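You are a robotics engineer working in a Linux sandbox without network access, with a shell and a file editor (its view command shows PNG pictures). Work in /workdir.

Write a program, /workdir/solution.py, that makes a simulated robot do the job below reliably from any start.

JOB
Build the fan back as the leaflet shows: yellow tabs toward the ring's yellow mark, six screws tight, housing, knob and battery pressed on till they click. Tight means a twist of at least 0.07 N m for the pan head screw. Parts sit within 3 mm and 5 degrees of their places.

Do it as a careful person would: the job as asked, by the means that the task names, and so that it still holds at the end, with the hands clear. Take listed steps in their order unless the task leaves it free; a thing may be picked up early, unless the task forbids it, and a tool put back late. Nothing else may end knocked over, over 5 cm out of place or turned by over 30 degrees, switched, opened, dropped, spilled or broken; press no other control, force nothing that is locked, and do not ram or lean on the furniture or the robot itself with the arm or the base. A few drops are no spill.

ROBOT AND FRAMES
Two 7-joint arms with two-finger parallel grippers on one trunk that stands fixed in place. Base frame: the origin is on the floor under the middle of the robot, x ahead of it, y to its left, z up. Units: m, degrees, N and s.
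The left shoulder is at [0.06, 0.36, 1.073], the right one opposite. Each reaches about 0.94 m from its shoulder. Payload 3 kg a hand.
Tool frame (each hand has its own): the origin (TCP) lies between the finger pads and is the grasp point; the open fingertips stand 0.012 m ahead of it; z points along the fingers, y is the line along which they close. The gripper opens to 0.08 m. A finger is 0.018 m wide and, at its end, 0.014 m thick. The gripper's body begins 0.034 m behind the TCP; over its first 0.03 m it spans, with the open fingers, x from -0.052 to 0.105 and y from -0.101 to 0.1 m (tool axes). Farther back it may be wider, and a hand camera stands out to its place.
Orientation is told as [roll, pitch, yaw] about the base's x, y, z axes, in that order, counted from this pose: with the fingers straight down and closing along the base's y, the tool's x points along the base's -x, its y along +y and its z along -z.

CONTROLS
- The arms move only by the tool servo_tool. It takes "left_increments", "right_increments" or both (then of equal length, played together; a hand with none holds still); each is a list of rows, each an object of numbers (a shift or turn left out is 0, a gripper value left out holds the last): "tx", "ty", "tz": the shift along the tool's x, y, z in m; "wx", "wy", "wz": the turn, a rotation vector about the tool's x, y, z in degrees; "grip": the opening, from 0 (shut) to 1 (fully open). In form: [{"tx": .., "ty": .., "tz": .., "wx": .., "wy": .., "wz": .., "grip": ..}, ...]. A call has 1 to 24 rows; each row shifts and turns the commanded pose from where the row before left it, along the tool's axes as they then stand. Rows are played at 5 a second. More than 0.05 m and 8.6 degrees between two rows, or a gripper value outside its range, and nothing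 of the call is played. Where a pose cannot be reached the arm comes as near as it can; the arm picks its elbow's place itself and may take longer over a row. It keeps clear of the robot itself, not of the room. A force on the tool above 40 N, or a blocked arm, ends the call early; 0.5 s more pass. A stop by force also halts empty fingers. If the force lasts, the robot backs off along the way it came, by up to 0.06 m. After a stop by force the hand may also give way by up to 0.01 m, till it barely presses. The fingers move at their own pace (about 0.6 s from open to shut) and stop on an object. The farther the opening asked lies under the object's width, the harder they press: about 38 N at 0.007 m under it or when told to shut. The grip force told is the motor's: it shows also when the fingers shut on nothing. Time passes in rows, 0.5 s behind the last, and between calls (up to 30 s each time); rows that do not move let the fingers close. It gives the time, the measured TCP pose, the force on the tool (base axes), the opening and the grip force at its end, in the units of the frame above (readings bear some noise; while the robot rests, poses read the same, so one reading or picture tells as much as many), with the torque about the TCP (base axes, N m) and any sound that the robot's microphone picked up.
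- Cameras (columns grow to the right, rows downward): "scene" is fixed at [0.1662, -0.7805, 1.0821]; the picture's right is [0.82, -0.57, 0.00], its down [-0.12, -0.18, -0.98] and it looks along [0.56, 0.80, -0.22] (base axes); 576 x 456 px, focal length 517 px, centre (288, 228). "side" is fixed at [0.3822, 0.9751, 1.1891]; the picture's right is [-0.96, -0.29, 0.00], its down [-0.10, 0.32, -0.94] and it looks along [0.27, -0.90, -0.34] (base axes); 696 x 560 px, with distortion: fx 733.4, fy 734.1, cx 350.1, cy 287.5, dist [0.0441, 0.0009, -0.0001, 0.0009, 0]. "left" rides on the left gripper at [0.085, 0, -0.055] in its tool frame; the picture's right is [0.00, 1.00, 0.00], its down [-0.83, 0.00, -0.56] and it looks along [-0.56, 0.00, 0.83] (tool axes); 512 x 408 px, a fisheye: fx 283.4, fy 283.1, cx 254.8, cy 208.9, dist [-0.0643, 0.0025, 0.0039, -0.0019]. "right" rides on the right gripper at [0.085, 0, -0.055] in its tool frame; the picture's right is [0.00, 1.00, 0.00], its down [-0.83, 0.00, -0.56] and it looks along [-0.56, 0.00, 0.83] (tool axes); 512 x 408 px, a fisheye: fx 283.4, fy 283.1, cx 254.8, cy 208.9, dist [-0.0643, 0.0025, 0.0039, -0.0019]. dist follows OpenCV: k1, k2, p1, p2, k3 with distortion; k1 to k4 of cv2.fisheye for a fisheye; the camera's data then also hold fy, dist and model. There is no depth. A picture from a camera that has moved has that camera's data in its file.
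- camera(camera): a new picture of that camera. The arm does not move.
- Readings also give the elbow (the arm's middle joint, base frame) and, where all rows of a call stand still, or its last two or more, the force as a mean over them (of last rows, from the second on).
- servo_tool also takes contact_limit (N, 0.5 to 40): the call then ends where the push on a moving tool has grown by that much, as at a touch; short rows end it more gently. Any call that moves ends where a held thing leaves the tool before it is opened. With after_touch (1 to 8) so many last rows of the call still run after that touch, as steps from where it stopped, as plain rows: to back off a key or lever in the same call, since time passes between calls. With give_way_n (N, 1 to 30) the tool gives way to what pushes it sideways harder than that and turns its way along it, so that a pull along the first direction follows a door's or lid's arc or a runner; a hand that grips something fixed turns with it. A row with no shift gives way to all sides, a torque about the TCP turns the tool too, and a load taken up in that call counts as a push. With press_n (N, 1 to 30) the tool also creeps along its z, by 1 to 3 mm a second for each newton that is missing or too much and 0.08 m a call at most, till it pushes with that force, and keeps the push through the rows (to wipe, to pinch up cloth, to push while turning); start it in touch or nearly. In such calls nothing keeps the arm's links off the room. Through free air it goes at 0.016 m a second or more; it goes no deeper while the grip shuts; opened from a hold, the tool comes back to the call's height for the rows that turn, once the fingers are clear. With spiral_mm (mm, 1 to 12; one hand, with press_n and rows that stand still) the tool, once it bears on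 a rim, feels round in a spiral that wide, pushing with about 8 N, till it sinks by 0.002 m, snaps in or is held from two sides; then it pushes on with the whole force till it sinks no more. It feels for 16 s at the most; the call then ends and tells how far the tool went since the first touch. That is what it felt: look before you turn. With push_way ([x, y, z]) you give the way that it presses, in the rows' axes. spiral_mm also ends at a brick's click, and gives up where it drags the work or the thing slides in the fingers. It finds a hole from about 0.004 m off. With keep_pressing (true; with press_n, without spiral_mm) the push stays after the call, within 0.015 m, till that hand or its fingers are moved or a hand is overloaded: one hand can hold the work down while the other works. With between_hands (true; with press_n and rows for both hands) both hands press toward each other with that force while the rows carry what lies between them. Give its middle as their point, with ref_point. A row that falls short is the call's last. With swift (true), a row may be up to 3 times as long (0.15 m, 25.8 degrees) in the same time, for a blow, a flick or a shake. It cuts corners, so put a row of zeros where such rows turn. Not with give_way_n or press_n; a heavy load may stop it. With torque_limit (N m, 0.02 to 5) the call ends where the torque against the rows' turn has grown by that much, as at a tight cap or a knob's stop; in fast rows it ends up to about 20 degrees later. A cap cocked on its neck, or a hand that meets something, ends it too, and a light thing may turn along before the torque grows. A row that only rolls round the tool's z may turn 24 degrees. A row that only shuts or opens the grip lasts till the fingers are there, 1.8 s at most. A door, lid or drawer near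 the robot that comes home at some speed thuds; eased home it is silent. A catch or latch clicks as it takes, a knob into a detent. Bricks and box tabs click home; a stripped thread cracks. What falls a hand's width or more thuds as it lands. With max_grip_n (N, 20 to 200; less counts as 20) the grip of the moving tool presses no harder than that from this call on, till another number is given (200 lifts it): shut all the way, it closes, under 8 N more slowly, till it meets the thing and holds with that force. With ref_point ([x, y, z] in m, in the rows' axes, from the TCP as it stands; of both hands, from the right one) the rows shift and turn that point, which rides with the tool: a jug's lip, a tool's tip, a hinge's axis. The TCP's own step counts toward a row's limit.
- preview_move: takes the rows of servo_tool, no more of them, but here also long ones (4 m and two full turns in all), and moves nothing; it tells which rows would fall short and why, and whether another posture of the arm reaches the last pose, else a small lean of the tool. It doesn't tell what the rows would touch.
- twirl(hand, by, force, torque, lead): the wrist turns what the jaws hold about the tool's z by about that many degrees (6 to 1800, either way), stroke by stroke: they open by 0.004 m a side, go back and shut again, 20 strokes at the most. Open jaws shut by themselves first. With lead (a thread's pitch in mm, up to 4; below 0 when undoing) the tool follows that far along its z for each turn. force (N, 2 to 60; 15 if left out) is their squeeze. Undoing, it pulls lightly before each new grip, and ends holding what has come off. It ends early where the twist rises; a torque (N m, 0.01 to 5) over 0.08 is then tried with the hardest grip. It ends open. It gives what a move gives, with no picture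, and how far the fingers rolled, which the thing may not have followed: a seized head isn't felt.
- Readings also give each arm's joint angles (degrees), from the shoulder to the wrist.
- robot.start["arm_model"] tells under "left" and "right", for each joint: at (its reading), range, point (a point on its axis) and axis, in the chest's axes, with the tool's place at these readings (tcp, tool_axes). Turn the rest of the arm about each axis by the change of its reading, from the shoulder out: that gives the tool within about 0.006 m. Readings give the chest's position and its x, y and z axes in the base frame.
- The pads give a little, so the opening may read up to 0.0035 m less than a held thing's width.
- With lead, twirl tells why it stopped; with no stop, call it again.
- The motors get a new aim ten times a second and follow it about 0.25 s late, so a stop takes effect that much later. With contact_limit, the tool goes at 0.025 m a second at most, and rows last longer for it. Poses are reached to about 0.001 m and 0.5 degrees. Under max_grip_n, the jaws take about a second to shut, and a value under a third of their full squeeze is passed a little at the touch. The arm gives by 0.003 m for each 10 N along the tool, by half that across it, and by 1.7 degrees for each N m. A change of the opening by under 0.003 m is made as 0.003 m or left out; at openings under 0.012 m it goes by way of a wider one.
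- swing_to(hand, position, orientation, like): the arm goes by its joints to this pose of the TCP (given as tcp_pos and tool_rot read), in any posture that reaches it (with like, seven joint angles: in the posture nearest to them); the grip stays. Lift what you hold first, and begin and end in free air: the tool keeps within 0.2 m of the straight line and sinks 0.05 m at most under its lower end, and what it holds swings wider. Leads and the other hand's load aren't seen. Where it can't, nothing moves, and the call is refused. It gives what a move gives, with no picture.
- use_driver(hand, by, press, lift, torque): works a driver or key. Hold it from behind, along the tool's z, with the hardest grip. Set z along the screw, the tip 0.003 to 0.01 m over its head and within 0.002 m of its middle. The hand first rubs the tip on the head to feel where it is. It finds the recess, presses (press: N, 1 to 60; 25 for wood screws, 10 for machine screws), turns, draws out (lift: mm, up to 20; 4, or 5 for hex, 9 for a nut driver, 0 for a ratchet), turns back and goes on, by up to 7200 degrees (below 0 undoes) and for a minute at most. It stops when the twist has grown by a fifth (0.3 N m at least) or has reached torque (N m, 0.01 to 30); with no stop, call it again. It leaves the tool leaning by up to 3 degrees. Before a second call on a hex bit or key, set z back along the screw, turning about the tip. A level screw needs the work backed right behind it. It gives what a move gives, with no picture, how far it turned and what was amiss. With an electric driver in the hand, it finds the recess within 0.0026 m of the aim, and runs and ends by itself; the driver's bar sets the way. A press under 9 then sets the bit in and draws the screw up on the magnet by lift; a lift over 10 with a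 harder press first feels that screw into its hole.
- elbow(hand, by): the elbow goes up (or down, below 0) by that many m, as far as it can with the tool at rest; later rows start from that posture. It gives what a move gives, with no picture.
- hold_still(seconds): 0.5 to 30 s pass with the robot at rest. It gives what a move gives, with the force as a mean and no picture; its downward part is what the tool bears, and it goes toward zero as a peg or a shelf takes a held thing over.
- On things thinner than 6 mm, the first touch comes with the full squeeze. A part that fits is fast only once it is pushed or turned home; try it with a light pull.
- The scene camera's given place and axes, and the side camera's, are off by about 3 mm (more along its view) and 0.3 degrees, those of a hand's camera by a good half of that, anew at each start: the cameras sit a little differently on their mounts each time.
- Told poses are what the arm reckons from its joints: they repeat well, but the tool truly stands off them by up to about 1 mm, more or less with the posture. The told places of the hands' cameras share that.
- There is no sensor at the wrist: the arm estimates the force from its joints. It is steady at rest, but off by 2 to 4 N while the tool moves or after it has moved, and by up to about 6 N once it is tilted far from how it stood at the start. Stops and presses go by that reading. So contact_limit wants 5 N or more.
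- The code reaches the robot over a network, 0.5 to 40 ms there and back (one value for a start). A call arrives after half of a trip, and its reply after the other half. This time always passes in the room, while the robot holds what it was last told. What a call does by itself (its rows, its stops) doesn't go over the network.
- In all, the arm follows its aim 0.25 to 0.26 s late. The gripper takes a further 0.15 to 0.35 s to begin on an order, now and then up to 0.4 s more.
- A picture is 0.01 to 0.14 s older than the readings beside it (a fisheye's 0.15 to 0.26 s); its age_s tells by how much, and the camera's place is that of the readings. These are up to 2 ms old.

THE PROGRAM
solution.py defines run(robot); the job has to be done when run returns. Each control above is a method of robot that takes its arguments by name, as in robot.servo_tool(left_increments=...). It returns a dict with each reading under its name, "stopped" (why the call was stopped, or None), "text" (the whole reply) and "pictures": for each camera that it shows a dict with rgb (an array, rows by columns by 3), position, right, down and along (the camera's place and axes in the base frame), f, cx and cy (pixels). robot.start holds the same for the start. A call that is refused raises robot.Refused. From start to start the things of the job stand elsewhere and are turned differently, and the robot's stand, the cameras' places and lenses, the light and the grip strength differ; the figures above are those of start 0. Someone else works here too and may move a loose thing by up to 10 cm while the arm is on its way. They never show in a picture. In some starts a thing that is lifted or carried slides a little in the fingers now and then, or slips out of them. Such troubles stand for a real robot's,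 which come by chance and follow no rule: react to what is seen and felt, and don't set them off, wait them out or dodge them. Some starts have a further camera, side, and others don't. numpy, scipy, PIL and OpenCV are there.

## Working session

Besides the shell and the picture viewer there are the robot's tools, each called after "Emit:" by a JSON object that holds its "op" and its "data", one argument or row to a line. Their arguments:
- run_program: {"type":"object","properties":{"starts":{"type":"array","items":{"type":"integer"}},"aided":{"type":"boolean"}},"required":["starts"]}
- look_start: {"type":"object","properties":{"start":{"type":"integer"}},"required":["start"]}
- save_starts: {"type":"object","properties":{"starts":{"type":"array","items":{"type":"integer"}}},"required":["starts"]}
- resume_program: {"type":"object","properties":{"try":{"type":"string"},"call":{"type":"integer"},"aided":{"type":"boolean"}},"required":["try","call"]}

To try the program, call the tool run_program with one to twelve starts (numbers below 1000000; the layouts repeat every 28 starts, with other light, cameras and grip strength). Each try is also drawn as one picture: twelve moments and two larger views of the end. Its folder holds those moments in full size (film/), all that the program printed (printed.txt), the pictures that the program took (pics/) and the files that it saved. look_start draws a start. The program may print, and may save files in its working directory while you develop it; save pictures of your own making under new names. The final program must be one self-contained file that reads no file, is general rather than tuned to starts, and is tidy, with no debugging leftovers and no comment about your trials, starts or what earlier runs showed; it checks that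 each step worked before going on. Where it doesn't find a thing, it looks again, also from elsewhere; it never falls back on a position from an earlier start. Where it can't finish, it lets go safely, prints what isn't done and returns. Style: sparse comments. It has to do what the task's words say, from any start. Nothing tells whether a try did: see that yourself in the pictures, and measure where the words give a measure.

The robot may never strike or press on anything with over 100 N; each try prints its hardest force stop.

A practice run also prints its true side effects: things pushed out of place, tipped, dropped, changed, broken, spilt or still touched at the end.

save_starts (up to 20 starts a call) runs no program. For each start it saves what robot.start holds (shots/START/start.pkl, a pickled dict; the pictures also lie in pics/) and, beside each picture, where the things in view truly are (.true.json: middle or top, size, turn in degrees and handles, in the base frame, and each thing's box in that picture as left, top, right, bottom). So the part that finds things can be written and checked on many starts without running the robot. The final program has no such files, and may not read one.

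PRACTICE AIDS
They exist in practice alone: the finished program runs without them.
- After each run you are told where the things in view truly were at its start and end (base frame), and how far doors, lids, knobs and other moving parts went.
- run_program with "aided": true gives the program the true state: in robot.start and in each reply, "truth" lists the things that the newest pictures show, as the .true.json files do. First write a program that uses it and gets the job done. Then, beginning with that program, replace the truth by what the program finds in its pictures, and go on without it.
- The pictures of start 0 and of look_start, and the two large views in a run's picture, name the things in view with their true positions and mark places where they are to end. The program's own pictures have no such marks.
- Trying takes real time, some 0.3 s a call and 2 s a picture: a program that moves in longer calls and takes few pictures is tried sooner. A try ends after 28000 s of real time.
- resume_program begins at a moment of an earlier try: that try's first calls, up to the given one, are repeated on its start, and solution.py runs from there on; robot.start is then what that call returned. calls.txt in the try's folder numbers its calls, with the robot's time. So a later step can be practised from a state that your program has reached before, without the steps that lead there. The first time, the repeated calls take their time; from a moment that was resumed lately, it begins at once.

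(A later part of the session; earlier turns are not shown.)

Emit:
{"op": "run_program", "data": {
  "starts": [317,328,308,309,316,312,323,322,330,326,319,333],
  "aided": true
}}

```text
start 317: the program ran to its end; ended at 1696 s after 1238 calls; force stops 0; side effects: none; picture: runs/054_start317/film.png
truly, at the start (base frame, m): domed wire guard middle [0.701, 0.322, 0.787], turned -114.0 degrees; short carry handle middle [0.901, -0.204, 0.773], turned -93.0 degrees; pan head screw middle [0.874, -0.155, 0.754], turned -16.0 degrees; pan head screw middle [0.804, -0.231, 0.754], turned 95.0 degrees; pan head screw middle [0.888, -0.107, 0.754], turned -173.0 degrees; pan head screw middle [0.806, -0.194, 0.754], turned -143.0 degrees; pan head screw middle [0.565, -0.201, 0.754], turned 66.0 degrees; control housing middle [0.693, -0.424, 0.766], turned 99.0 degrees; ribbed speed knob middle [0.549, -0.274, 0.758], turned 90.0 degrees; small battery middle [0.583, -0.434, 0.772], turned -109.0 degrees; rim ring middle [0.705, 0.0, 0.778], turned -90.0 degrees; electric cross screwdriver middle [0.829, -0.333, 0.909], turned -90.0 degrees; way bar (green end pushed in: it drives in; red: o middle [0.824, -0.333, 0.858], slid to 0.005 (shut -0.005, open 0.005); cross screwdriver middle [0.83, -0.416, 0.851], turned -90.0 degrees
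truly, at the end (base frame, m): domed wire guard middle [0.707, -0.001, 0.822], turned -90.0 degrees; short carry handle middle [0.709, 0.08, 0.878], turned -90.0 degrees; pan head screw middle [0.799, 0.091, 0.788], turned -75.0 degrees; pan head screw middle [0.799, -0.093, 0.788], turned 16.0 degrees; pan head screw middle [0.615, -0.092, 0.788], turned -19.0 degrees; pan head screw middle [0.662, 0.069, 0.853], turned -24.0 degrees; pan head screw middle [0.754, 0.069, 0.853], turned 14.0 degrees; pan head screw middle [0.615, 0.091, 0.788], turned -130.0 degrees; control housing middle [0.707, -0.014, 0.86], turned -90.0 degrees; ribbed speed knob middle [0.707, 0.023, 0.876], turned -180.0 degrees; small battery middle [0.707, -0.035, 0.889], turned -90.0 degrees
truly, parts that move: way bar (green end pushed in: it drives in; red: o slides from -5 (shut) to 5 (open) mm: 5 at the start, 5 to 5 on the way, 5 at the end; electric cross screwdriver shaft turns from 0 (shut) to 360 (open) degrees: -0 at the start, -15294 to -0 on the way, -15294 at the end

start 328: the program ran to its end; ended at 2162 s after 1465 calls; force stops 0; side effects: none; picture: runs/054_start328/film.png
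truly, at the start (base frame, m): domed wire guard middle [0.656, 0.285, 0.787], turned -129.0 degrees; short carry handle middle [0.737, -0.293, 0.773], turned -86.0 degrees; pan head screw middle [0.472, -0.428, 0.754], turned 122.0 degrees; pan head screw middle [0.481, -0.254, 0.753], turned -63.0 degrees; pan head screw middle [0.498, -0.289, 0.754], turned 61.0 degrees; pan head screw middle [0.46, -0.197, 0.753], turned 123.0 degrees; pan head screw middle [0.829, -0.298, 0.754], turned 168.0 degrees; control housing middle [0.646, -0.512, 0.766], turned 63.0 degrees; ribbed speed knob middle [0.554, -0.271, 0.758], turned 95.0 degrees; small battery middle [0.541, -0.403, 0.772], turned 131.0 degrees; rim ring middle [0.655, -0.05, 0.778], turned -90.0 degrees; electric cross screwdriver middle [0.779, -0.383, 0.909], turned -90.0 degrees; cross screwdriver middle [0.78, -0.466, 0.851], turned -90.0 degrees; way bar (green end pushed in: it drives in; red: o middle [0.774, -0.383, 0.858], slid to 0.005 (shut -0.005, open 0.005); leaflet middle [0.972, -0.139, 0.883], turned -88.0 degrees
truly, at the end (base frame, m): domed wire guard middle [0.655, -0.051, 0.822], turned -90.0 degrees; short carry handle middle [0.656, 0.03, 0.878], turned -90.0 degrees; pan head screw middle [0.747, 0.041, 0.788], turned -128.0 degrees; pan head screw middle [0.609, 0.019, 0.853], turned -94.0 degrees; pan head screw middle [0.747, -0.142, 0.788], turned 20.0 degrees; pan head screw middle [0.563, -0.142, 0.788], turned 12.0 degrees; pan head screw middle [0.701, 0.019, 0.853], turned -164.0 degrees; control housing middle [0.655, -0.064, 0.86], turned -90.0 degrees; ribbed speed knob middle [0.655, -0.027, 0.876], turned 165.0 degrees; small battery middle [0.655, -0.085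, 0.889], turned -90.0 degrees
truly, parts that move: way bar (green end pushed in: it drives in; red: o slides from -5 (shut) to 5 (open) mm: 5 at the start, 5 to 5 on the way, 5 at the end; electric cross screwdriver shaft turns from 0 (shut) to 360 (open) degrees: -0 at the start, -15159.4 to -0 on the way, -15159.4 at the end
stand_screw_ahead: stopped (right hand): the held thing left the tool; the commanded pose is now the measured one
seat_screw: there is no way for the right arm
seat_screw: the grasp on the screw failed
  c /= stddev[:, None]
  c /= stddev[None, :]
seat_screw: stopped (right hand): the held thing left the tool; the commanded pose is now the measured one

start 308: the program ran to its end; ended at 2863 s after 1988 calls; force stops 0; side effects: none; picture: runs/054_start308/film.png
truly, at the start (base frame, m): domed wire guard middle [0.808, 0.41, 0.787], turned -180.0 degrees; short carry handle middle [0.865, -0.113, 0.773], turned -21.0 degrees; pan head screw middle [0.567, 0.01, 0.754], turned 154.0 degrees; pan head screw middle [0.632, -0.154, 0.754], turned 29.0 degrees; pan head screw middle [0.638, -0.192, 0.754], turned 96.0 degrees; pan head screw middle [0.788, -0.244, 0.753], turned 118.0 degrees; pan head screw middle [0.737, -0.242, 0.754], turned -119.0 degrees; pan head screw middle [0.696, -0.225, 0.754], turned 43.0 degrees; control housing middle [0.779, -0.342, 0.766], turned -62.0 degrees; ribbed speed knob middle [0.639, -0.291, 0.758], turned 11.0 degrees; small battery middle [0.666, -0.363, 0.772], turned 30.0 degrees; electric cross screwdriver middle [0.879, -0.233, 0.909], turned -90.0 degrees; cross screwdriver middle [0.88, -0.316, 0.851], turned -90.0 degrees; way bar (green end pushed in: it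 drives in; red: o middle [0.874, -0.233, 0.858], slid to 0.005 (shut -0.005, open 0.005); rim ring middle [0.755, 0.1, 0.778], turned -90.0 degrees; electric cross screwdriver shaft middle [0.88, -0.233, 0.805], turned to -0.0 degrees (shut 0.0, open 360.0)
truly, at the end (base frame, m): domed wire guard middle [0.756, 0.1, 0.822], turned 45.0 degrees; short carry handle middle [0.698, 0.044, 0.878], turned 45.0 degrees; pan head screw middle [0.626, 0.1, 0.788], turned -29.0 degrees; pan head screw middle [0.689, 0.052, 0.846], turned 88.0 degrees; pan head screw middle [0.739, 0.018, 0.853], turned -145.0 degrees; pan head screw middle [0.757, 0.229, 0.788], turned -105.0 degrees; pan head screw middle [0.886, 0.099, 0.788], turned -133.0 degrees; pan head screw middle [0.756, -0.031, 0.788], turned 174.0 degrees; control housing middle [0.779, -0.342, 0.766], turned -62.0 degrees; ribbed speed knob middle [0.639, -0.291, 0.758], turned 11.0 degrees; small battery middle [0.666, -0.363, 0.772], turned 30.0 degrees
truly, parts that move: way bar (green end pushed in: it drives in; red: o slides from -5 (shut) to 5 (open) mm: 5 at the start, 5 to 5 on the way, 5 at the end; electric cross screwdriver shaft turns from 0 (shut) to 360 (open) degrees: -0 at the start, -13110.7 to -0 on the way, -13110.7 at the end
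stand_screw_ahead: the screw is not where it should be
tighten: the bit did not find the recess
tighten: there is no screw in the hole
seat_screw: a screw is not to be seen
seat_screw: the hand met something on its way down
seat_screw: the hand met something on its way down
seat_screw: there is no way for the right arm
seat_screw: there is no way for the right arm
seat_screw: a screw is not to be seen
seat_screw: there is no way for the right arm
seat_screw: there is no way for the right arm
Stopped: seat_screw keeps failing. Not done: housing, knob, battery, 1 of the screws.

start 309: the program ran to its end; ended at 1695 s after 1202 calls; force stops 0; side effects: none; picture: runs/054_start309/film.png
truly, at the start (base frame, m): domed wire guard middle [0.782, 0.404, 0.787], turned 130.0 degrees; short carry handle middle [0.896, -0.17, 0.773], turned -131.0 degrees; pan head screw middle [0.559, 0.002, 0.754], turned 110.0 degrees; pan head screw middle [0.638, -0.126, 0.753], turned 176.0 degrees; pan head screw middle [0.578, -0.135, 0.754], turned -165.0 degrees; pan head screw middle [0.621, -0.404, 0.754], turned 77.0 degrees; pan head screw middle [0.788, -0.18, 0.754], turned -41.0 degrees; pan head screw middle [0.584, -0.227, 0.753], turned 1.0 degrees; control housing middle [0.788, -0.344, 0.766], turned 57.0 degrees; ribbed speed knob middle [0.797, -0.216, 0.758], turned 2.0 degrees; small battery middle [0.619, -0.311, 0.772], turned 118.0 degrees; rim ring middle [0.755, 0.05, 0.778], turned -90.0 degrees; electric cross screwdriver middle [0.879, -0.283, 0.909], turned -90.0 degrees
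truly, at the end (base frame, m): domed wire guard middle [0.758, 0.051, 0.822], turned -90.0 degrees; short carry handle middle [0.759, 0.132, 0.878], turned -90.0 degrees; pan head screw middle [0.849, 0.142, 0.788], turned -88.0 degrees; pan head screw middle [0.712, 0.121, 0.853], turned 106.0 degrees; pan head screw middle [0.804, 0.121, 0.853], turned -161.0 degrees; pan head screw middle [0.665, -0.042, 0.788], turned -105.0 degrees; pan head screw middle [0.849, -0.042, 0.788], turned 63.0 degrees; control housing middle [0.757, 0.038, 0.86], turned -91.0 degrees; ribbed speed knob middle [0.758, 0.075, 0.876], turned 139.0 degrees; small battery middle [0.757, 0.017, 0.889], turned -90.0 degrees
truly, parts that move: way bar (green end pushed in: it drives in; red: o slides from -5 (shut) to 5 (open) mm: 5 at the start, 5 to 5 on the way, 5 at the end; electric cross screwdriver shaft turns from 0 (shut) to 360 (open) degrees: -0 at the start, -15310.6 to -0 on the way, -15310.5 at the end
stand_screw_ahead: stopped (right hand): the held thing left the tool; the commanded pose is now the measured one
mount: stopped in row 4 (right hand): the held thing left the tool; the commanded pose is now the measured one

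start 316: the program ran to its end; ended at 2591 s after 1737 calls; force stops 1, the hardest at 40 N; side effects: none; picture: runs/054_start316/film.png
truly, at the start (base frame, m): domed wire guard middle [0.468, 0.426, 0.787], turned 30.0 degrees; short carry handle middle [0.537, -0.15, 0.773], turned -95.0 degrees; pan head screw middle [0.335, -0.185, 0.754], turned 144.0 degrees; pan head screw middle [0.33, -0.309, 0.754], turned 111.0 degrees; pan head screw middle [0.355, -0.242, 0.754], turned -63.0 degrees; pan head screw middle [0.305, -0.347, 0.754], turned -70.0 degrees; pan head screw middle [0.639, -0.206, 0.754], turned -153.0 degrees; pan head screw middle [0.305, -0.418, 0.754], turned 75.0 degrees; control housing middle [0.474, -0.326, 0.766], turned -83.0 degrees; ribbed speed knob middle [0.273, -0.146, 0.758], turned 27.0 degrees; small battery middle [0.389, -0.326, 0.772], turned -90.0 degrees; electric cross screwdriver middle [0.579, -0.283, 0.909], turned -90.0 degrees; leaflet middle [0.792, -0.014, 0.883], turned -95.0 degrees; cross screwdriver middle [0.58, -0.366, 0.851], turned -90.0 degrees; way bar (green end pushed in: it drives in; red: o middle [0.574, -0.283, 0.858], slid to 0.005 (shut -0.005, open 0.005); electric cross screwdriver shaft middle [0.58, -0.283, 0.805], turned to -0.0 degrees (shut 0.0, open 360.0)
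truly, at the end (base frame, m): domed wire guard middle [0.457, 0.05, 0.822], turned -90.0 degrees; short carry handle middle [0.458, 0.131, 0.878], turned -90.0 degrees; pan head screw middle [0.366, -0.042, 0.788], turned -128.0 degrees; pan head screw middle [0.549, 0.142, 0.788], turned -81.0 degrees; pan head screw middle [0.365, 0.142, 0.788], turned 101.0 degrees; pan head screw middle [0.411, 0.12, 0.853], turned 100.0 degrees; pan head screw middle [0.503, 0.12, 0.853], turned -56.0 degrees; control housing middle [0.457, 0.037, 0.86], turned -91.0 degrees; ribbed speed knob middle [0.458, 0.074, 0.876], turned -57.0 degrees; small battery middle [0.457, 0.016, 0.889], turned -91.0 degrees; cross screwdriver middle [0.58, -0.366, 0.851], turned -90.0 degrees
truly, parts that move: way bar (green end pushed in: it drives in; red: o slides from -5 (shut) to 5 (open) mm: 5 at the start, 5 to 5 on the way, 5 at the end; electric cross screwdriver shaft turns from 0 (shut) to 360 (open) degrees: -0 at the start, -15212.9 to -0 on the way, -15212.9 at the end
stand_screw_ahead: stopped in row 6 (right hand): the held thing left the tool; the commanded pose is now the measured one
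stand_screw_ahead: stopped (left hand): the held thing left the tool; the commanded pose is now the measured one
stand_screw_ahead: stopped (left hand): the held thing left the tool; the commanded pose is now the measured one
stand_screw_ahead: there is no way for the right arm
seat_screw: the screw does not go into its place
mount: stopped (right hand): the held thing left the tool; the commanded pose is now the measured one

start 312: the program ran to its end; ended at 2314 s after 1693 calls; force stops 0; side effects: none; picture: runs/054_start312/film.png
truly, at the start (base frame, m): domed wire guard middle [0.804, 0.403, 0.787], turned -17.0 degrees; short carry handle middle [0.899, -0.116, 0.773], turned 41.0 degrees; pan head screw middle [0.642, -0.149, 0.753], turned -179.0 degrees; pan head screw middle [0.692, -0.151, 0.754], turned -155.0 degrees; pan head screw middle [0.789, -0.385, 0.753], turned 131.0 degrees; pan head screw middle [0.71, -0.292, 0.753], turned 81.0 degrees; pan head screw middle [0.656, -0.068, 0.753], turned 173.0 degrees; pan head screw middle [0.829, -0.411, 0.754], turned -89.0 degrees; control housing middle [0.812, -0.284, 0.766], turned -85.0 degrees; ribbed speed knob middle [0.635, -0.288, 0.758], turned -5.0 degrees; small battery middle [0.699, -0.224, 0.772], turned -21.0 degrees; rim ring middle [0.805, 0.1, 0.778], turned -90.0 degrees; electric cross screwdriver middle [0.929, -0.233, 0.909], turned -90.0 degrees; cross screwdriver middle [0.93, -0.316, 0.851], turned -90.0 degrees; way bar (green end pushed in: it drives in; red: o middle [0.924, -0.233, 0.858], slid to 0.005 (shut -0.005, open 0.005); electric cross screwdriver shaft middle [0.93, -0.233, 0.805], turned to -0.0 degrees (shut 0.0, open 360.0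)
truly, at the end (base frame, m): domed wire guard middle [0.806, 0.101, 0.822], turned -90.0 degrees; short carry handle middle [0.806, 0.181, 0.878], turned -90.0 degrees; pan head screw middle [0.713, 0.192, 0.788], turned 68.0 degrees; pan head screw middle [0.897, 0.192, 0.788], turned -30.0 degrees; pan head screw middle [0.852, 0.171, 0.853], turned 142.0 degrees; pan head screw middle [0.713, 0.008, 0.788], turned -94.0 degrees; pan head screw middle [0.897, 0.008, 0.788], turned 57.0 degrees; pan head screw middle [0.76, 0.171, 0.853], turned -32.0 degrees; control housing middle [0.806, 0.088, 0.86], turned -90.0 degrees; ribbed speed knob middle [0.806, 0.125, 0.876], turned 177.0 degrees; small battery middle [0.806, 0.067, 0.889], turned -90.0 degrees
truly, parts that move: way bar (green end pushed in: it drives in; red: o slides from -5 (shut) to 5 (open) mm: 5 at the start, 5 to 5 on the way, 5 at the end; electric cross screwdriver shaft turns from 0 (shut) to 360 (open) degrees: -0 at the start, -15320.7 to -0 on the way, -15320.7 at the end
stand_screw_ahead: stopped (right hand): the held thing left the tool; the commanded pose is now the measured one
stand_screw_ahead: stopped in row 7 (right hand): the held thing left the tool; the commanded pose is now the measured one
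stand_screw_ahead: stopped (right hand): the held thing left the tool; the commanded pose is now the measured one
seat_screw: stopped (right hand): the held thing left the tool; the commanded pose is now the measured one
mount: the hand met something on its way down

start 323: the program ran to its end; ended at 1837 s after 1350 calls; force stops 0; side effects: none; picture: runs/054_start323/film.png
truly, at the start (base frame, m): domed wire guard middle [0.602, 0.585, 0.787], turned 15.0 degrees; short carry handle middle [0.654, -0.014, 0.773], turned 163.0 degrees; pan head screw middle [0.613, -0.306, 0.754], turned -154.0 degrees; pan head screw middle [0.794, 0.032, 0.754], turned 163.0 degrees; pan head screw middle [0.439, -0.227, 0.754], turned -53.0 degrees; pan head screw middle [0.518, -0.207, 0.754], turned -20.0 degrees; pan head screw middle [0.722, 0.008, 0.754], turned -18.0 degrees; pan head screw middle [0.594, -0.274, 0.754], turned 34.0 degrees; control housing middle [0.608, -0.179, 0.766], turned -89.0 degrees; ribbed speed knob middle [0.505, 0.01, 0.758], turned 78.0 degrees; small battery middle [0.483, -0.09, 0.772], turned -46.0 degrees; cross screwdriver middle [0.73, -0.216, 0.851], turned -90.0 degrees; electric cross screwdriver middle [0.729, -0.133, 0.909], turned -90.0 degrees; way bar (green end pushed in: it drives in; red: o middle [0.724, -0.133, 0.858], slid to 0.005 (shut -0.005, open 0.005); electric cross screwdriver shaft middle [0.73, -0.133, 0.805], turned to -0.0 degrees (shut 0.0, open 360.0); rim ring middle [0.605, 0.2, 0.778], turned -90.0 degrees
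truly, at the end (base frame, m): domed wire guard middle [0.605, 0.2, 0.822], turned -90.0 degrees; short carry handle middle [0.607, 0.28, 0.878], turned -90.0 degrees; pan head screw middle [0.697, 0.291, 0.788], turned -9.0 degrees; pan head screw middle [0.513, 0.108, 0.788], turned -79.0 degrees; pan head screw middle [0.559, 0.27, 0.853], turned -29.0 degrees; pan head screw middle [0.651, 0.27, 0.853], turned 162.0 degrees; pan head screw middle [0.513, 0.291, 0.788], turned -137.0 degrees; control housing middle [0.605, 0.187, 0.86], turned -90.0 degrees; ribbed speed knob middle [0.605, 0.224, 0.876], turned 110.0 degrees; small battery middle [0.605, 0.166, 0.889], turned -90.0 degrees
truly, parts that move: way bar (green end pushed in: it drives in; red: o slides from -5 (shut) to 5 (open) mm: 5 at the start, 5 to 5 on the way, 5 at the end; electric cross screwdriver shaft turns from 0 (shut) to 360 (open) degrees: -0 at the start, -15275.6 to -0 on the way, -15275.6 at the end
stand_screw_ahead: stopped in row 5 (right hand): the held thing left the tool; the commanded pose is now the measured one
stand_screw_ahead: the hand met something on its way down
seat_screw: stopped in row 2 (left hand): the held thing left the tool; the commanded pose is now the measured one

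start 322: the program ran to its end; ended at 1637 s after 1178 calls; force stops 1, the hardest at 40 N; side effects: none; picture: runs/054_start322/film.png
truly, at the start (base frame, m): domed wire guard middle [0.577, 0.42, 0.787], turned -63.0 degrees; short carry handle middle [0.661, -0.182, 0.773], turned -90.0 degrees; pan head screw middle [0.587, -0.124, 0.753], turned -90.0 degrees; pan head screw middle [0.478, -0.25, 0.754], turned -74.0 degrees; pan head screw middle [0.49, -0.334, 0.754], turned 119.0 degrees; pan head screw middle [0.681, -0.131, 0.754], turned -102.0 degrees; pan head screw middle [0.383, -0.126, 0.754], turned 175.0 degrees; pan head screw middle [0.398, -0.174, 0.754], turned -139.0 degrees; control housing middle [0.576, -0.352, 0.766], turned 93.0 degrees; ribbed speed knob middle [0.596, -0.236, 0.758], turned -60.0 degrees; small battery middle [0.408, -0.265, 0.772], turned -163.0 degrees; electric cross screwdriver middle [0.679, -0.283, 0.909], turned -90.0 degrees; cross screwdriver middle [0.68, -0.366, 0.851], turned -90.0 degrees; rim ring middle [0.555, 0.05, 0.778], turned -90.0 degrees; way bar (green end pushed in: it drives in; red: o middle [0.674, -0.283, 0.858], slid to 0.005 (shut -0.005, open 0.005); electric cross screwdriver shaft middle [0.68, -0.283, 0.805], turned to -0.0 degrees (shut 0.0, open 360.0)
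truly, at the end (base frame, m): domed wire guard middle [0.557, 0.05, 0.822], turned -90.0 degrees; short carry handle middle [0.558, 0.131, 0.878], turned -90.0 degrees; pan head screw middle [0.649, -0.042, 0.788], turned -8.0 degrees; pan head screw middle [0.465, -0.042, 0.788], turned -63.0 degrees; pan head screw middle [0.604, 0.12, 0.853], turned 64.0 degrees; pan head screw middle [0.512, 0.12, 0.853], turned -65.0 degrees; control housing middle [0.557, 0.037, 0.86], turned -89.0 degrees; ribbed speed knob middle [0.557, 0.074, 0.876], turned -163.0 degrees; small battery middle [0.558, 0.016, 0.889], turned -89.0 degrees
truly, parts that move: way bar (green end pushed in: it drives in; red: o slides from -5 (shut) to 5 (open) mm: 5 at the start, 5 to 5 on the way, 5 at the end; electric cross screwdriver shaft turns from 0 (shut) to 360 (open) degrees: -0 at the start, -15175.1 to -0 on the way, -15175.1 at the end
stand_screw_ahead: the hand met something on its way down
mount: stopped (right hand): the held thing left the tool; the commanded pose is now the measured one

start 330: the program ran to its end; ended at 1524 s after 1153 calls; force stops 0; side effects: none; picture: runs/054_start330/film.png
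truly, at the start (base frame, m): domed wire guard middle [0.663, 0.342, 0.787], turned 61.0 degrees; short carry handle middle [0.81, -0.198, 0.773], turned -89.0 degrees; pan head screw middle [0.531, -0.227, 0.754], turned -140.0 degrees; pan head screw middle [0.598, -0.266, 0.753], turned 136.0 degrees; pan head screw middle [0.531, -0.42, 0.754], turned -50.0 degrees; pan head screw middle [0.751, -0.265, 0.754], turned -9.0 degrees; pan head screw middle [0.581, -0.433, 0.753], turned -149.0 degrees; pan head screw middle [0.656, -0.163, 0.759], turned -31.0 degrees; control housing middle [0.739, -0.387, 0.766], turned -105.0 degrees; ribbed speed knob middle [0.558, -0.355, 0.758], turned 77.0 degrees; small battery middle [0.644, -0.368, 0.772], turned -175.0 degrees; rim ring middle [0.705, 0.0, 0.778], turned -90.0 degrees
truly, at the end (base frame, m): domed wire guard middle [0.705, 0.0, 0.822], turned -90.0 degrees; short carry handle middle [0.706, 0.08, 0.878], turned -90.0 degrees; pan head screw middle [0.659, 0.07, 0.853], turned -151.0 degrees; pan head screw middle [0.613, 0.092, 0.788], turned -47.0 degrees; pan head screw middle [0.613, -0.092, 0.788], turned 57.0 degrees; pan head screw middle [0.797, 0.092, 0.788], turned -80.0 degrees; pan head screw middle [0.751, 0.07, 0.853], turned -56.0 degrees; control housing middle [0.705, -0.013, 0.86], turned -91.0 degrees; ribbed speed knob middle [0.706, 0.024, 0.876], turned 167.0 degrees; small battery middle [0.704, -0.034, 0.889], turned -92.0 degrees
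truly, parts that move: way bar (green end pushed in: it drives in; red: o slides from -5 (shut) to 5 (open) mm: 5 at the start, 5 to 5 on the way, 5 at the end; electric cross screwdriver shaft turns from 0 (shut) to 360 (open) degrees: -0 at the start, -15272 to -0 on the way, -15272 at the end

start 326: the program ran to its end; ended at 2478 s after 1810 calls; force stops 0; side effects: none; picture: runs/054_start326/film.png
truly, at the start (base frame, m): domed wire guard middle [0.702, 0.404, 0.787], turned 163.0 degrees; short carry handle middle [0.736, -0.223, 0.773], turned -86.0 degrees; pan head screw middle [0.504, -0.2, 0.754], turned -70.0 degrees; pan head screw middle [0.481, -0.333, 0.754], turned 48.0 degrees; pan head screw middle [0.464, -0.19, 0.754], turned -79.0 degrees; pan head screw middle [0.846, -0.167, 0.754], turned -165.0 degrees; pan head screw middle [0.508, -0.294, 0.753], turned -160.0 degrees; pan head screw middle [0.471, -0.295, 0.754], turned -125.0 degrees; control housing middle [0.66, -0.402, 0.766], turned -85.0 degrees; ribbed speed knob middle [0.856, -0.059, 0.758], turned -166.0 degrees; small battery middle [0.57, -0.388, 0.772], turned 151.0 degrees; rim ring middle [0.655, 0.0, 0.778], turned -90.0 degrees; electric cross screwdriver middle [0.779, -0.333, 0.909], turned -90.0 degrees; way bar (green end pushed in: it drives in; red: o middle [0.774, -0.333, 0.858], slid to 0.005 (shut -0.005, open 0.005); cross screwdriver middle [0.78, -0.416, 0.851], turned -90.0 degrees; electric cross screwdriver shaft middle [0.78, -0.333, 0.805], turned to -0.0 degrees (shut 0.0, open 360.0)
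truly, at the end (base frame, m): domed wire guard middle [0.655, -0.001, 0.822], turned -90.0 degrees; short carry handle middle [0.656, 0.081, 0.878], turned -90.0 degrees; pan head screw middle [0.701, 0.069, 0.853], turned -155.0 degrees; pan head screw middle [0.609, 0.069, 0.853], turned -31.0 degrees; pan head screw middle [0.564, 0.091, 0.788], turned -48.0 degrees; pan head screw middle [0.748, -0.093, 0.788], turned 126.0 degrees; pan head screw middle [0.748, 0.091, 0.788], turned 174.0 degrees; pan head screw middle [0.564, -0.093, 0.788], turned -114.0 degrees; control housing middle [0.655, -0.014, 0.86], turned -91.0 degrees; ribbed speed knob middle [0.655, 0.023, 0.876], turned -19.0 degrees; small battery middle [0.655, -0.035, 0.889], turned -91.0 degrees
truly, parts that move: way bar (green end pushed in: it drives in; red: o slides from -5 (shut) to 5 (open) mm: 5 at the start, 5 to 5 on the way, 5 at the end; electric cross screwdriver shaft turns from 0 (shut) to 360 (open) degrees: -0 at the start, -15032.5 to -0 on the way, -15032.5 at the end
stand_screw_ahead: stopped (left hand): the held thing left the tool; the commanded pose is now the measured one
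stand_screw_ahead: stopped (right hand): the held thing left the tool; the commanded pose is now the measured one
seat_screw: stopped (right hand): the held thing left the tool; the commanded pose is now the measured one
seat_screw: stopped in row 6 (right hand): the held thing left the tool; the commanded pose is now the measured one
seat_screw: stopped (right hand): the held thing left the tool; the commanded pose is now the measured one
seat_screw: stopped (right hand): the held thing left the tool; the commanded pose is now the measured one
seat_screw: stopped (right hand): the held thing left the tool; the commanded pose is now the measured one
seat_screw: there is no way for the right arm

start 319: the program ran to its end; ended at 1551 s after 1152 calls; force stops 0; side effects: none; picture: runs/054_start319/film.png
truly, at the start (base frame, m): domed wire guard middle [0.689, 0.539, 0.787], turned -43.0 degrees; short carry handle middle [0.765, -0.076, 0.773], turned -93.0 degrees; pan head screw middle [0.756, -0.022, 0.753], turned -42.0 degrees; pan head screw middle [0.465, -0.039, 0.754], turned 10.0 degrees; pan head screw middle [0.558, -0.13, 0.754], turned -160.0 degrees; pan head screw middle [0.55, -0.092, 0.754], turned 9.0 degrees; pan head screw middle [0.662, -0.16, 0.754], turned 174.0 degrees; pan head screw middle [0.607, -0.191, 0.754], turned 80.0 degrees; control housing middle [0.692, -0.251, 0.766], turned -98.0 degrees; ribbed speed knob middle [0.69, -0.354, 0.758], turned -128.0 degrees; small battery middle [0.514, -0.209, 0.772], turned -24.0 degrees; electric cross screwdriver middle [0.779, -0.183, 0.909], turned -90.0 degrees; cross screwdriver middle [0.78, -0.266, 0.851], turned -90.0 degrees; way bar (green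 end pushed in: it drives in; red: o middle [0.774, -0.183, 0.858], slid to 0.005 (shut -0.005, open 0.005); rim ring middle [0.655, 0.15, 0.778], turned -90.0 degrees; electric cross screwdriver shaft middle [0.78, -0.183, 0.805], turned to -0.0 degrees (shut 0.0, open 360.0)
truly, at the end (base frame, m): domed wire guard middle [0.656, 0.149, 0.822], turned -90.0 degrees; short carry handle middle [0.657, 0.23, 0.878], turned -90.0 degrees; pan head screw middle [0.565, 0.057, 0.788], turned -36.0 degrees; pan head screw middle [0.565, 0.241, 0.788], turned -156.0 degrees; pan head screw middle [0.749, 0.057, 0.788], turned 48.0 degrees; pan head screw middle [0.749, 0.241, 0.788], turned -146.0 degrees; control housing middle [0.656, 0.136, 0.86], turned -90.0 degrees; small battery middle [0.656, 0.115, 0.889], turned -90.0 degrees
truly, parts that move: way bar (green end pushed in: it drives in; red: o slides from -5 (shut) to 5 (open) mm: 5 at the start, 5 to 5 on the way, 5 at the end; electric cross screwdriver shaft turns from 0 (shut) to 360 (open) degrees: -0 at the start, -15197.8 to -0 on the way, -15197.8 at the end
mount: the grasp on the knob failed

start 333: the program ran to its end; ended at 1948 s after 1433 calls; force stops 0; side effects: none; picture: runs/054_start333/film.png
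truly, at the start (base frame, m): domed wire guard middle [0.754, 0.38, 0.787], turned -27.0 degrees; short carry handle middle [0.648, -0.366, 0.773], turned -125.0 degrees; pan head screw middle [0.83, -0.256, 0.753], turned 9.0 degrees; pan head screw middle [0.642, -0.452, 0.754], turned -34.0 degrees; pan head screw middle [0.626, -0.24, 0.753], turned -161.0 degrees; pan head screw middle [0.758, -0.397, 0.754], turned 16.0 degrees; pan head screw middle [0.779, -0.432, 0.754], turned -37.0 degrees; pan head screw middle [0.739, -0.453, 0.753], turned -141.0 degrees; control housing middle [0.783, -0.326, 0.766], turned 171.0 degrees; ribbed speed knob middle [0.832, -0.201, 0.758], turned -102.0 degrees; small battery middle [0.9, -0.226, 0.772], turned 162.0 degrees; rim ring middle [0.755, 0.0, 0.778], turned -90.0 degrees; electric cross screwdriver middle [0.879, -0.333, 0.909], turned -90.0 degrees; way bar (green end pushed in: it drives in; red: o middle [0.874, -0.333, 0.858], slid to 0.005 (shut -0.005, open 0.005); cross screwdriver middle [0.88, -0.416, 0.851], turned -90.0 degrees
truly, at the end (base frame, m): domed wire guard middle [0.756, -0.001, 0.822], turned -90.0 degrees; short carry handle middle [0.757, 0.08, 0.878], turned -90.0 degrees; pan head screw middle [0.848, 0.092, 0.788], turned 23.0 degrees; pan head screw middle [0.664, 0.092, 0.788], turned -155.0 degrees; pan head screw middle [0.71, 0.069, 0.853], turned 74.0 degrees; pan head screw middle [0.664, -0.092, 0.788], turned 49.0 degrees; pan head screw middle [0.848, -0.092, 0.788], turned 57.0 degrees; pan head screw middle [0.802, 0.069, 0.853], turned -149.0 degrees; control housing middle [0.756, -0.014, 0.86], turned -90.0 degrees; ribbed speed knob middle [0.756, 0.023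, 0.876], turned 34.0 degrees; small battery middle [0.756, -0.035, 0.889], turned -90.0 degrees
truly, parts that move: way bar (green end pushed in: it drives in; red: o slides from -5 (shut) to 5 (open) mm: 5 at the start, 5 to 5 on the way, 5 at the end; electric cross screwdriver shaft turns from 0 (shut) to 360 (open) degrees: -0 at the start, -15274.9 to -0 on the way, -15274.9 at the end
stand_screw_ahead: stopped (right hand): the held thing left the tool; the commanded pose is now the measured one
stand_screw_ahead: stopped (right hand): the held thing left the tool; the commanded pose is now the measured one
stand_screw_ahead: stopped in row 4 (right hand): the held thing left the tool; the commanded pose is now the measured one
```

```bash
cd /workdir && cp -r prog keep/prog_054 && grep -n "PRINT\|STEP" runs/054_start308/log.txt | sed -n 1,80p | cut -c1-150
```

```text
14:70 81 STEP stand_screw_ahead ()
23:106 145 STEP stand_screw_ahead ()
34:143 195 STEP stand_screw_ahead ()
46:193 261 PRINT stand_screw_ahead: the screw is not where it should be
54:232 304 STEP stand_screw_ahead ()
68:292 395 STEP stand_screw_ahead ()
82:351 471 STEP stand_screw_ahead ()
96:415 556 STEP stand_screw_ahead ()
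110:477 639 STEP clear_jig ()
111:477 639 STEP mount ('guard',)
119:520 701 STEP present ([(0.0919, 0.0919, 0.0065), (0.0919, -0.0919, 0.0065), (-0.0919, 0.0919, 0.0065), (-0.0919, -0.0919, 0.0065)],)
121:520 701 STEP seat_screw ((0.0919, -0.0919, 0.0065), None)
133:554 749 STEP seat_screw ((-0.0919, -0.0919, 0.0065), None)
142:579 785 STEP tighten ((0.0919, -0.0919, 0.0065),)
155:617 837 STEP tighten ((-0.0919, -0.0919, 0.0065),)
165:646 870 STEP return_driver ()
168:654 885 STEP present ([(0.0919, 0.0919, 0.0065), (-0.0919, 0.0919, 0.0065)],)
183:688 938 STEP seat_screw ((0.0919, 0.0919, 0.0065), None)
192:718 981 STEP seat_screw ((-0.0919, 0.0919, 0.0065), None)
201:751 1022 STEP tighten ((0.0919, 0.0919, 0.0065),)
214:795 1077 STEP tighten ((-0.0919, 0.0919, 0.0065),)
224:818 1106 STEP return_driver ()
227:830 1124 STEP present ([(-0.07, -0.046, 0.0723), (-0.07, 0.046, 0.0723)],)
245:863 1188 STEP mount ('handle',)
262:934 1284 STEP present ([(-0.07, -0.046, 0.0723), (-0.07, 0.046, 0.0723)],)
264:934 1284 STEP seat_screw ((-0.07, -0.046, 0.0723), None)
273:957 1316 STEP seat_screw ((-0.07, 0.046, 0.0723), None)
300:1018 1412 STEP tighten ((-0.07, -0.046, 0.0723),)
313:1058 1466 STEP tighten ((-0.07, 0.046, 0.0723),)
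342:1138 1568 PRINT tighten: the bit did not find the recess
349:1191 1635 STEP tighten ((-0.07, 0.046, 0.0723),)
363:1237 1698 PRINT tighten: there is no screw in the hole
384:1355 1861 STEP tighten ((-0.07, 0.046, 0.0723),)
385:1355 1861 STEP return_driver ()
386:1355 1861 STEP present ([(-0.07, 0.046, 0.0723)],)
388:1355 1861 STEP seat_screw ((-0.07, 0.046, 0.0723), None)
389:1355 1861 PRINT seat_screw: a screw is not to be seen
399:1401 1920 STEP seat_screw ((-0.07, 0.046, 0.0723), None)
403:1421 1969 PRINT seat_screw: the hand met something on its way down
417:1484 2057 STEP seat_screw ((-0.07, 0.046, 0.0723), None)
422:1505 2108 PRINT seat_screw: the hand met something on its way down
439:1576 2204 STEP seat_screw ((-0.07, 0.046, 0.0723), None)
443:1590 2246 PRINT seat_screw: there is no way for the right arm
457:1652 2332 STEP seat_screw ((-0.07, 0.046, 0.0723), None)
462:1665 2374 PRINT seat_screw: there is no way for the right arm
483:1779 2525 STEP seat_screw ((-0.07, 0.046, 0.0723), None)
484:1779 2525 PRINT seat_screw: a screw is not to be seen
494:1828 2590 STEP seat_screw ((-0.07, 0.046, 0.0723), None)
498:1845 2637 PRINT seat_screw: there is no way for the right arm
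521:1959 2793 STEP seat_screw ((-0.07, 0.046, 0.0723), None)
525:1973 2838 PRINT seat_screw: there is no way for the right arm
542:1973 2838 PRINT Stopped: seat_screw keeps failing. Not done: housing, knob, battery, 1 of the screws.
```

View /workdir/runs/054_start319/film.png

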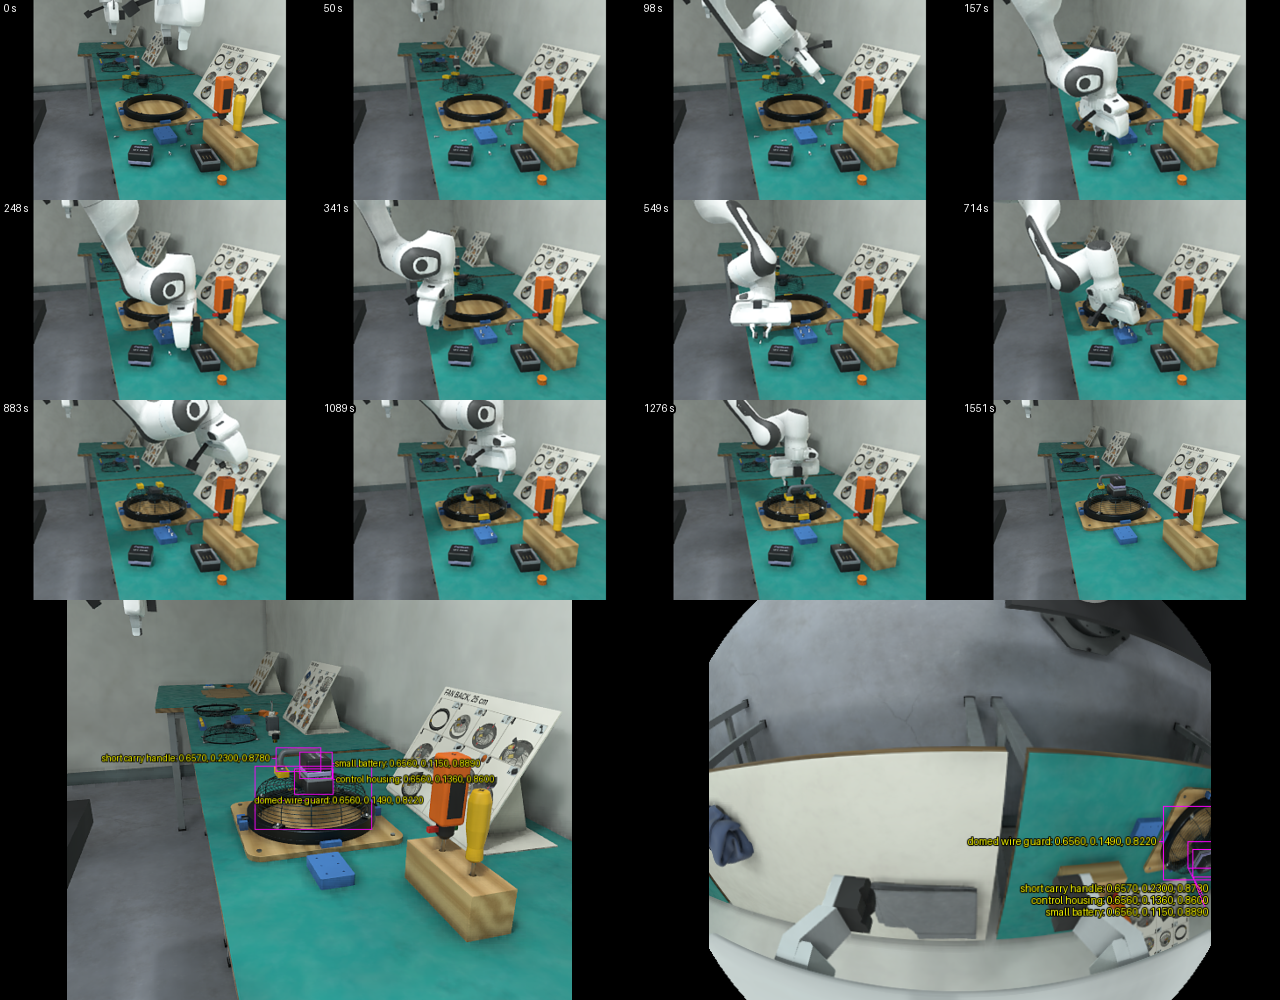

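```bash
cd /workdir && ./lg 054_start308 860 1430; echo; ./lg 054_start319 1000 | grep -A22 "knob" | head -50
```

```text
863 see guard v78 .62 [.1 2.5 0] 1.4 err [-.2 -.2 0] yaw -.3 
863 reach 46.3 [.6 .6] [.6 .6]
863 STEP mount ('handle',)
863 plan handle [864.3 -113.6 750] right 2.5 detour [-5 -9 64]
866 route via 1
874 see handle v79 .70 [.9 1.1 0] -.3 err [-.2 -.5 0] yaw -.1 
880 gripped w 11.7 z -.5 err [.5 -.7 1.5] yaw -.3 tilt 2
883 held handle v80 .66 moved 0 [1.5 -1.6 1.3] 2 err [-.5 .6 .1] yaw -.3 tilt 2
890 brought [-.3 -.2 7.9] F [-2 0 0] w 11.7 err [.2 .5 1.1] yaw .3 tilt 2 [-5 -9 150]
891 sunk [-.2 -.5 -.4] F [-1 2 0] w 11.7 err [.2 .8 1.4] yaw .3 tilt 2 
893 plan handle [605.1 -146.3 750] right 0 direct [0 0 -30]
903 see handle v81 .74 [2.2 0 0] -.2 err [-1.3 1.3 0] yaw .2 
913 gripped w 11.7 z -.1 err [-1.1 .9 .2] yaw .1 
916 held handle v82 .70 moved 0 [-.7 .4 1.5] .6 err [-.7 .5 -1.4] yaw .1 
921 see guard v83 .61 [0 -.3 0] .4 err [-.2 .2 0] yaw -.6 
926 brought [0 -.1 12.5] F [-1 1 0] w 11.7 err [-1.5 1.1 .5] yaw .3 [0 0 -43]
927 sunk [.5 .2 -.1] F [-1 1 1] w 11.7 err [-1 .8 .1] yaw .3 
934 see handle v84 .72 [.5 -.1 0] .1 err [-1.1 1.1 0] yaw .3 
934 handle off [.0006 .0003] .2
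934 STEP present ([(-.07 -.046 .0723) (-.07 .046 .0723)],)
934 reach 46.6 [.8 .3] [0 0]
934 STEP seat_screw ((-.07 -.046 .0723) None)
934 plan standing screw [740.4 -164.9 762] right .8 direct [0 0 0]
938 see block v85 .69 [.2 -.4 0] .1 
938 see screw v85 .97 [0 0 0] 0 err [-.6 .3 0] [.81 .8 .82 .97]
943 gripped w 7.8 z -.1 err [-.3 .4 .1] tilt 1
949 see guard v86 .59 [-.3 -.6 0] .3 err [0 .8 0] yaw -.9 
949 see guard v86 .80 [.8 .3 0] 0 err [-.7 .5 0] yaw -.9 
954 brought [.2 -.4 9.3] F [-2 1 1] w 7.8 err [-.6 .4 .4] tilt 1 [0 0 17]
955 sunk [-.3 .3 -2.5] F [-2 0 1] w 7.8 err [-.1 -.3 .2] 
957 STEP seat_screw ((-.07 .046 .0723) None)
957 plan standing screw [710.6 -165.4 762] right .7 direct [0 0 0]
963 see block v87 .70 [0 -.4 0] 0 
963 see screw v87 .97 [0 0 0] 0 err [-.6 .8 0] [.77 .83 .78 .97]
969 gripped w 8 z .2 err [0 -.1 -.2] tilt 3
980 see guard v88 .56 [-1.8 1 0] .5 err [1.1 -.5 0] yaw -1.4 
980 see guard v88 .75 [-.1 .1 0] 0 err [1.2 -.6 0] yaw -1.4 
983 brought [.4 -.1 9.9] F [-1 2 1] w 7.8 err [.1 -.2 -.2] tilt 4 [0 0 -133]
984 sunk [.6 -.1 7.1] F [-2 2 1] w 7.8 err [-.1 -.2 .6] tilt 6 
986 sunk [-.9 -.2 7.3] F [-2 1 1] w 7.8 err [.4 -.1 .4] tilt 7 
988 sunk [.3 .7 7.1] F [0 1 -1] w 7.8 err [-.8 0 .6] tilt 9 
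990 sunk [.1 -.6 7.5] F [-2 2 0] w 7.8 err [-.6 -.7 .2] tilt 10 
992 sunk [-1.6 1 7.2] F [-1 2 0] w 7.8 err [-.9 -.3 .5] tilt 10 
994 sunk [-1.3 -1.5 7.5] F [0 2 0] w 7.8 err [-.2 -.8 .2] tilt 10 
996 sunk [1.4 -.6 7.2] F [-2 2 1] w 7.8 err [.1 -.7 .5] tilt 11 
998 sunk [.3 .3 7] F [-2 3 0] w 7.8 err [-.8 -.6 .7] tilt 11 
1000 sunk [-.7 1.7 7.2] F [-1 2 0] w 7.8 err [-.8 -1 .5] tilt 13 
1002 sunk [1.4 .4 6.7] F [-2 2 1] w 7.8 err [-.9 -.7 1] tilt 13 
1004 sunk [-.1 -1.7 7.1] F [-2 1 -1] w 7.8 err [-.4 -.6 .6] tilt 15 
1006 sunk [.8 1.4 6.7] F [-1 2 2] w 7.8 err [-.3 -.7 0] tilt 15 
1008 sunk [-.7 .9 6.9] F [-1 1 0] w 7.8 err [-.8 -.2 .8] tilt 17 
1010 sunk [1 -2.4 6.8] F [-1 2 0] w 7.8 err [-1.5 -.9 .9] tilt 17 
1012 sunk [-2 .3 6.4] F [-1 1 0] w 7.8 err [-1.5 -1.6 1.3] tilt 21 
1014 sunk [.9 -1.2 6.2] F [-1 2 1] w 7.8 err [-1.4 -2.1 1.5] tilt 23 
1015 felt [2 0 .1] F [-1 2 0] w 8 err [-3.6 -3.3 4.6] tilt 59 
1016 sunk [2.9 .5 -1.5] F [-1 2 4] w 8 err [-3.5 -3.8 5.2] tilt 66 
1018 STEP tighten ((-.07 -.046 .0723),)
1018 plan driver [881.4 -231.9 756] right 0 direct [0 -30 0]
1028 see stand v89 .75 [.1 -.6 0] .2 
1035 gripped w 42.1 z -.4 [-2.5 .4 .4] ax [.03 0 -10139.3]
1040 brought [-.1 -.5 16.2] F [-2 1 -4] w 42.1 [-2.2 -.4 .5] ax [.03 0 -10139.3] [0 -30 0]
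1042 held driver v90 .80 moved 0 [-2 -.4 .1] 1.8 [-.1 0 .3] ax [.03 0 -10139.3]
1042 see guard v90 .57 [.6 -2.1 0] .2 err [-.4 -.5 0] yaw -.6 
1042 see guard v90 .78 [.3 .1 0] 0 err [-.7 -.6 0] yaw -.6 
1045 dab [-.2 3.7 3.2] True
1048 dab [.8 0 .8] True
1051 ! heard: click
1051 driven [1.4 1.5 -4.1] F [-2 0 11] [-.03 -.62 .63] w 41.9 [-3.8 -.4 .8] ax [.02 0 -12667] 
1058 likeness -.01 .83
1058 STEP tighten ((-.07 .046 .0723),)
1063 brought [.2 -.2 16] F [-1 1 -4] w 42.1 [-2.7 -.8 .7] ax [.03 .01 -12667] [0 -30 15]
1065 held driver v93 .81 moved 0 [-1.7 -1.1 .1] 1.8 [-1 .3 .3] ax [.03 .01 -12667]
1065 see guard v93 .56 [2.3 .7 0] -2.5 err [-1 -.3 0] yaw -.1 
1065 see guard v93 .70 [.3 .5 0] 0 err [-1.3 -.9 0] yaw -.1 
1068 dab [-.7 2.7 -3.5] False
1071 dab [.5 -2.6 .1] True
1074 dab [2.5 -2.2 .4] True
1077 dab [-.9 -3.1 -3.7] False
1080 dab [3.7 -.7 -3.7] False
1083 dab [-1.6 -2.6 -3.5] False
1086 dab [2.7 -6.3 0 ] True
1089 dab [5.2 -6.6 .2] True
1092 dab [1.5 -7.6 -.7] True
1095 dab [3.3 -5.7 -.1] True
1098 dab [4.8 -4.2 .4] True
1101 dab [3.5 -6.8 -.2] True
1104 dab [1.6 -7.8 -.5] True
1107 dab [.7 -5.1 -4 ] False
1110 dab [6.3 -5 -4.1] False
1113 dab [1.3 -5.3 -3.9] False
1116 dab [6.3 -5.1 -3.1] False
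1119 dab [.4 -5.6 -4.4] False
1122 dab [7 -5 -3.8] False
1125 dab [2.9 -11.3 -3.3] False
1128 dab [1.1 -4.1 -3.7] False
1131 dab [6.1 -6.1 -3.1] False
1134 dab [3.1 -10.3 -3.8] False
1137 dab [.3 -4.8 -3.6] False
1138 PRINT tighten: the bit did not find the recess
1147 brought [.1 -.5 67.8] F [-2 2 -4] w 42.1 [-3.4 0 .2] ax [.03 0 -12678.5] [0 -30 0]
1148 sunk [.8 -.1 1.5] F [-4 1 -2] w 42.1 [-3.2 -.4 .5] ax [.03 0 -12678.5] 
1191 STEP tighten ((-.07 .046 .0723),)
1191 plan driver [881.4 -232.4 756] right 0 direct [0 -30 0]
1198 see stand v102 .74 [0 -.1 0] .1 
1206 gripped w 42.1 z .2 [-.7 -.3 -.2] ax [-.02 0 -12678.5]
1217 brought [.5 0 16.3] F [-2 2 -4] w 42.1 [-.8 .2 -.6] ax [-.02 0 -12678.5] [0 -30 0]
1219 held driver v103 .80 moved 0 [-.8 -.9 0] .2 [.1 1.4 -.5] ax [-.02 0 -12678.5]
1219 see guard v103 .58 [-1 -1.1 0] .7 err [-.3 .2 0] yaw -.8 
1219 see guard v103 .75 [.9 1.4 0] 0 err [-1.2 -1.2 0] yaw -.8 
1222 dab [.4 3.2 -2.4] False
1225 dab [-.1 -3 -2.5] False
1228 dab [-4.4 1.2 -2.3] False
1231 dab [4.6 -.5 -2.3] False
1234 dab [-5.2 -5.3 -2.4] False
1237 dab [-.5 -2.6 -2 ] False
1237 PRINT tighten: there is no screw in the hole
1248 brought [.5 0 67.9] F [-2 1 -5] w 42.1 [-.7 .5 .1] ax [-.01 0 -12678.5] [0 -30 0]
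1250 sunk [1.3 -.6 .4] F [-4 1 3] w 42.1 [-1.5 .1 -.4] ax [-.01 0 -12695.8] 
1302 see screw v112 .63 [-.5 -1.6 0] 1 err [2 1 -.7] tilt 80 [.63 .61 .45]
1311 see screw v113 .00 
1336 route via 1
1338 swung off [8 0 -8 0 0 0 0] 1.2
1355 see screw v121 .69 [-.7 -1.3 0] 1.2 err [2.3 .7 -.7] tilt 80 [.69 .67 .52]
1355 STEP tighten ((-.07 .046 .0723),)
1355 STEP return_driver ()
1355 STEP present ([(-.07 .046 .0723)],)
1355 reach 45.8 [.9] [.6]
1355 STEP seat_screw ((-.07 .046 .0723) None)
1355 PRINT seat_screw: a screw is not to be seen
1401 see screw v130 .86 [-1.3 .4 0] -3.6 err [.5 .3 -.7] tilt 80 [.86 .72 .44]
1401 STEP seat_screw ((-.07 .046 .0723) None)
1401 plan driver [881.2 -232.5 756] right .6 direct [0 -30 0]
1408 see stand v131 .74 [0 .3 0] -.1 
1415 gripped w 42.1 z -.3 [-1.1 -1.5 .3] ax [-.02 0 -12731.7]
1421 PRINT seat_screw: the hand met something on its way down
1429 brought [0 1.4 68.7] F [-2 1 -4] w 42.1 [-1.4 -1.2 .3] ax [-.02 .01 -12828.6] [0 -30 0]

1011 STEP mount ('knob',)
1011 plan knob [690.4 -353.9 750] right .8 direct [0 -10 2]
1018 see knob v86 .87 [-1.2 -.8 0] 0 err [.9 .8 -.5] 
1023 gripped w 0 z -.3 err [70.6 -55.2 -.2] 
1023 PRINT mount: the grasp on the knob failed
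1085 examined knob v95 [759.7 -409.7 750] err [.3 -.3 -.5] tilt 0 [(54.9 'kno' .9) (54.85 'kno' .9) (54.83 'kno' .9)]
1085 STEP mount ('knob',)
1085 plan knob [759.7 -409.7 750] right .9 direct [0 0 105]
1089 see knob v98 .85 [.6 .2 0] 0 err [-.3 -.4 -.5] 
1097 gripped w 23.1 z 0 err [-.8 .3 .5] 
1103 see housing v99 .74 [3.3 1.1 0] 0 err [-1 -.1 0] yaw -.1 
1107 brought [-.1 .2 11.5] F [1 0 0] w 23.1 err [.2 .7 .5] [0 0 90]
1108 sunk [-.2 .6 1.2] F [0 -1 1] w 23.1 err [.3 .4 -.2] 
1109 ! heard: snap
1110 felt [.6 1.6 .1] F [-4 -4 17] w 23.1 err [.5 .4 -.1] 
1112 STEP mount ('battery',)
1112 plan battery [514.1 -209.6 750] right 0 direct [0 0 -23]
1119 see battery v100 .66 [.5 -.6 0] 179.5 err [-.6 1.2 0] yaw -.6 
1119 plan battery [514.6 -210.2 750] right 0 direct [0 0 157]
1130 gripped w 51 z -.4 err [-.4 -.1 .4] yaw .4 
1137 see housing v101 .74 [.6 -.1 0] .3 err [-.6 1 0] yaw -.4 
1142 brought [.6 -.1 12.2] F [2 0 -2] w 51 err [-.4 1.1 .3] yaw -.4 [0 0 90]
1143 sunk [.2 .3 4.5] F [0 0 0] w 51 err [0 .7 0] yaw -.3 
1144 felt [-.4 .2 -.9] F [0 -1 -1] w 51 err [-.4 .2 .4] yaw .3 
1144 felt [-.4 .2 -.9] F [0 -1 -1] w 51 err [-.4 .2 .4] yaw .3 
1148 route via 1
1150 swung off [9 0 -8 0 0 0 0] .6
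1152 END cpu 103
```

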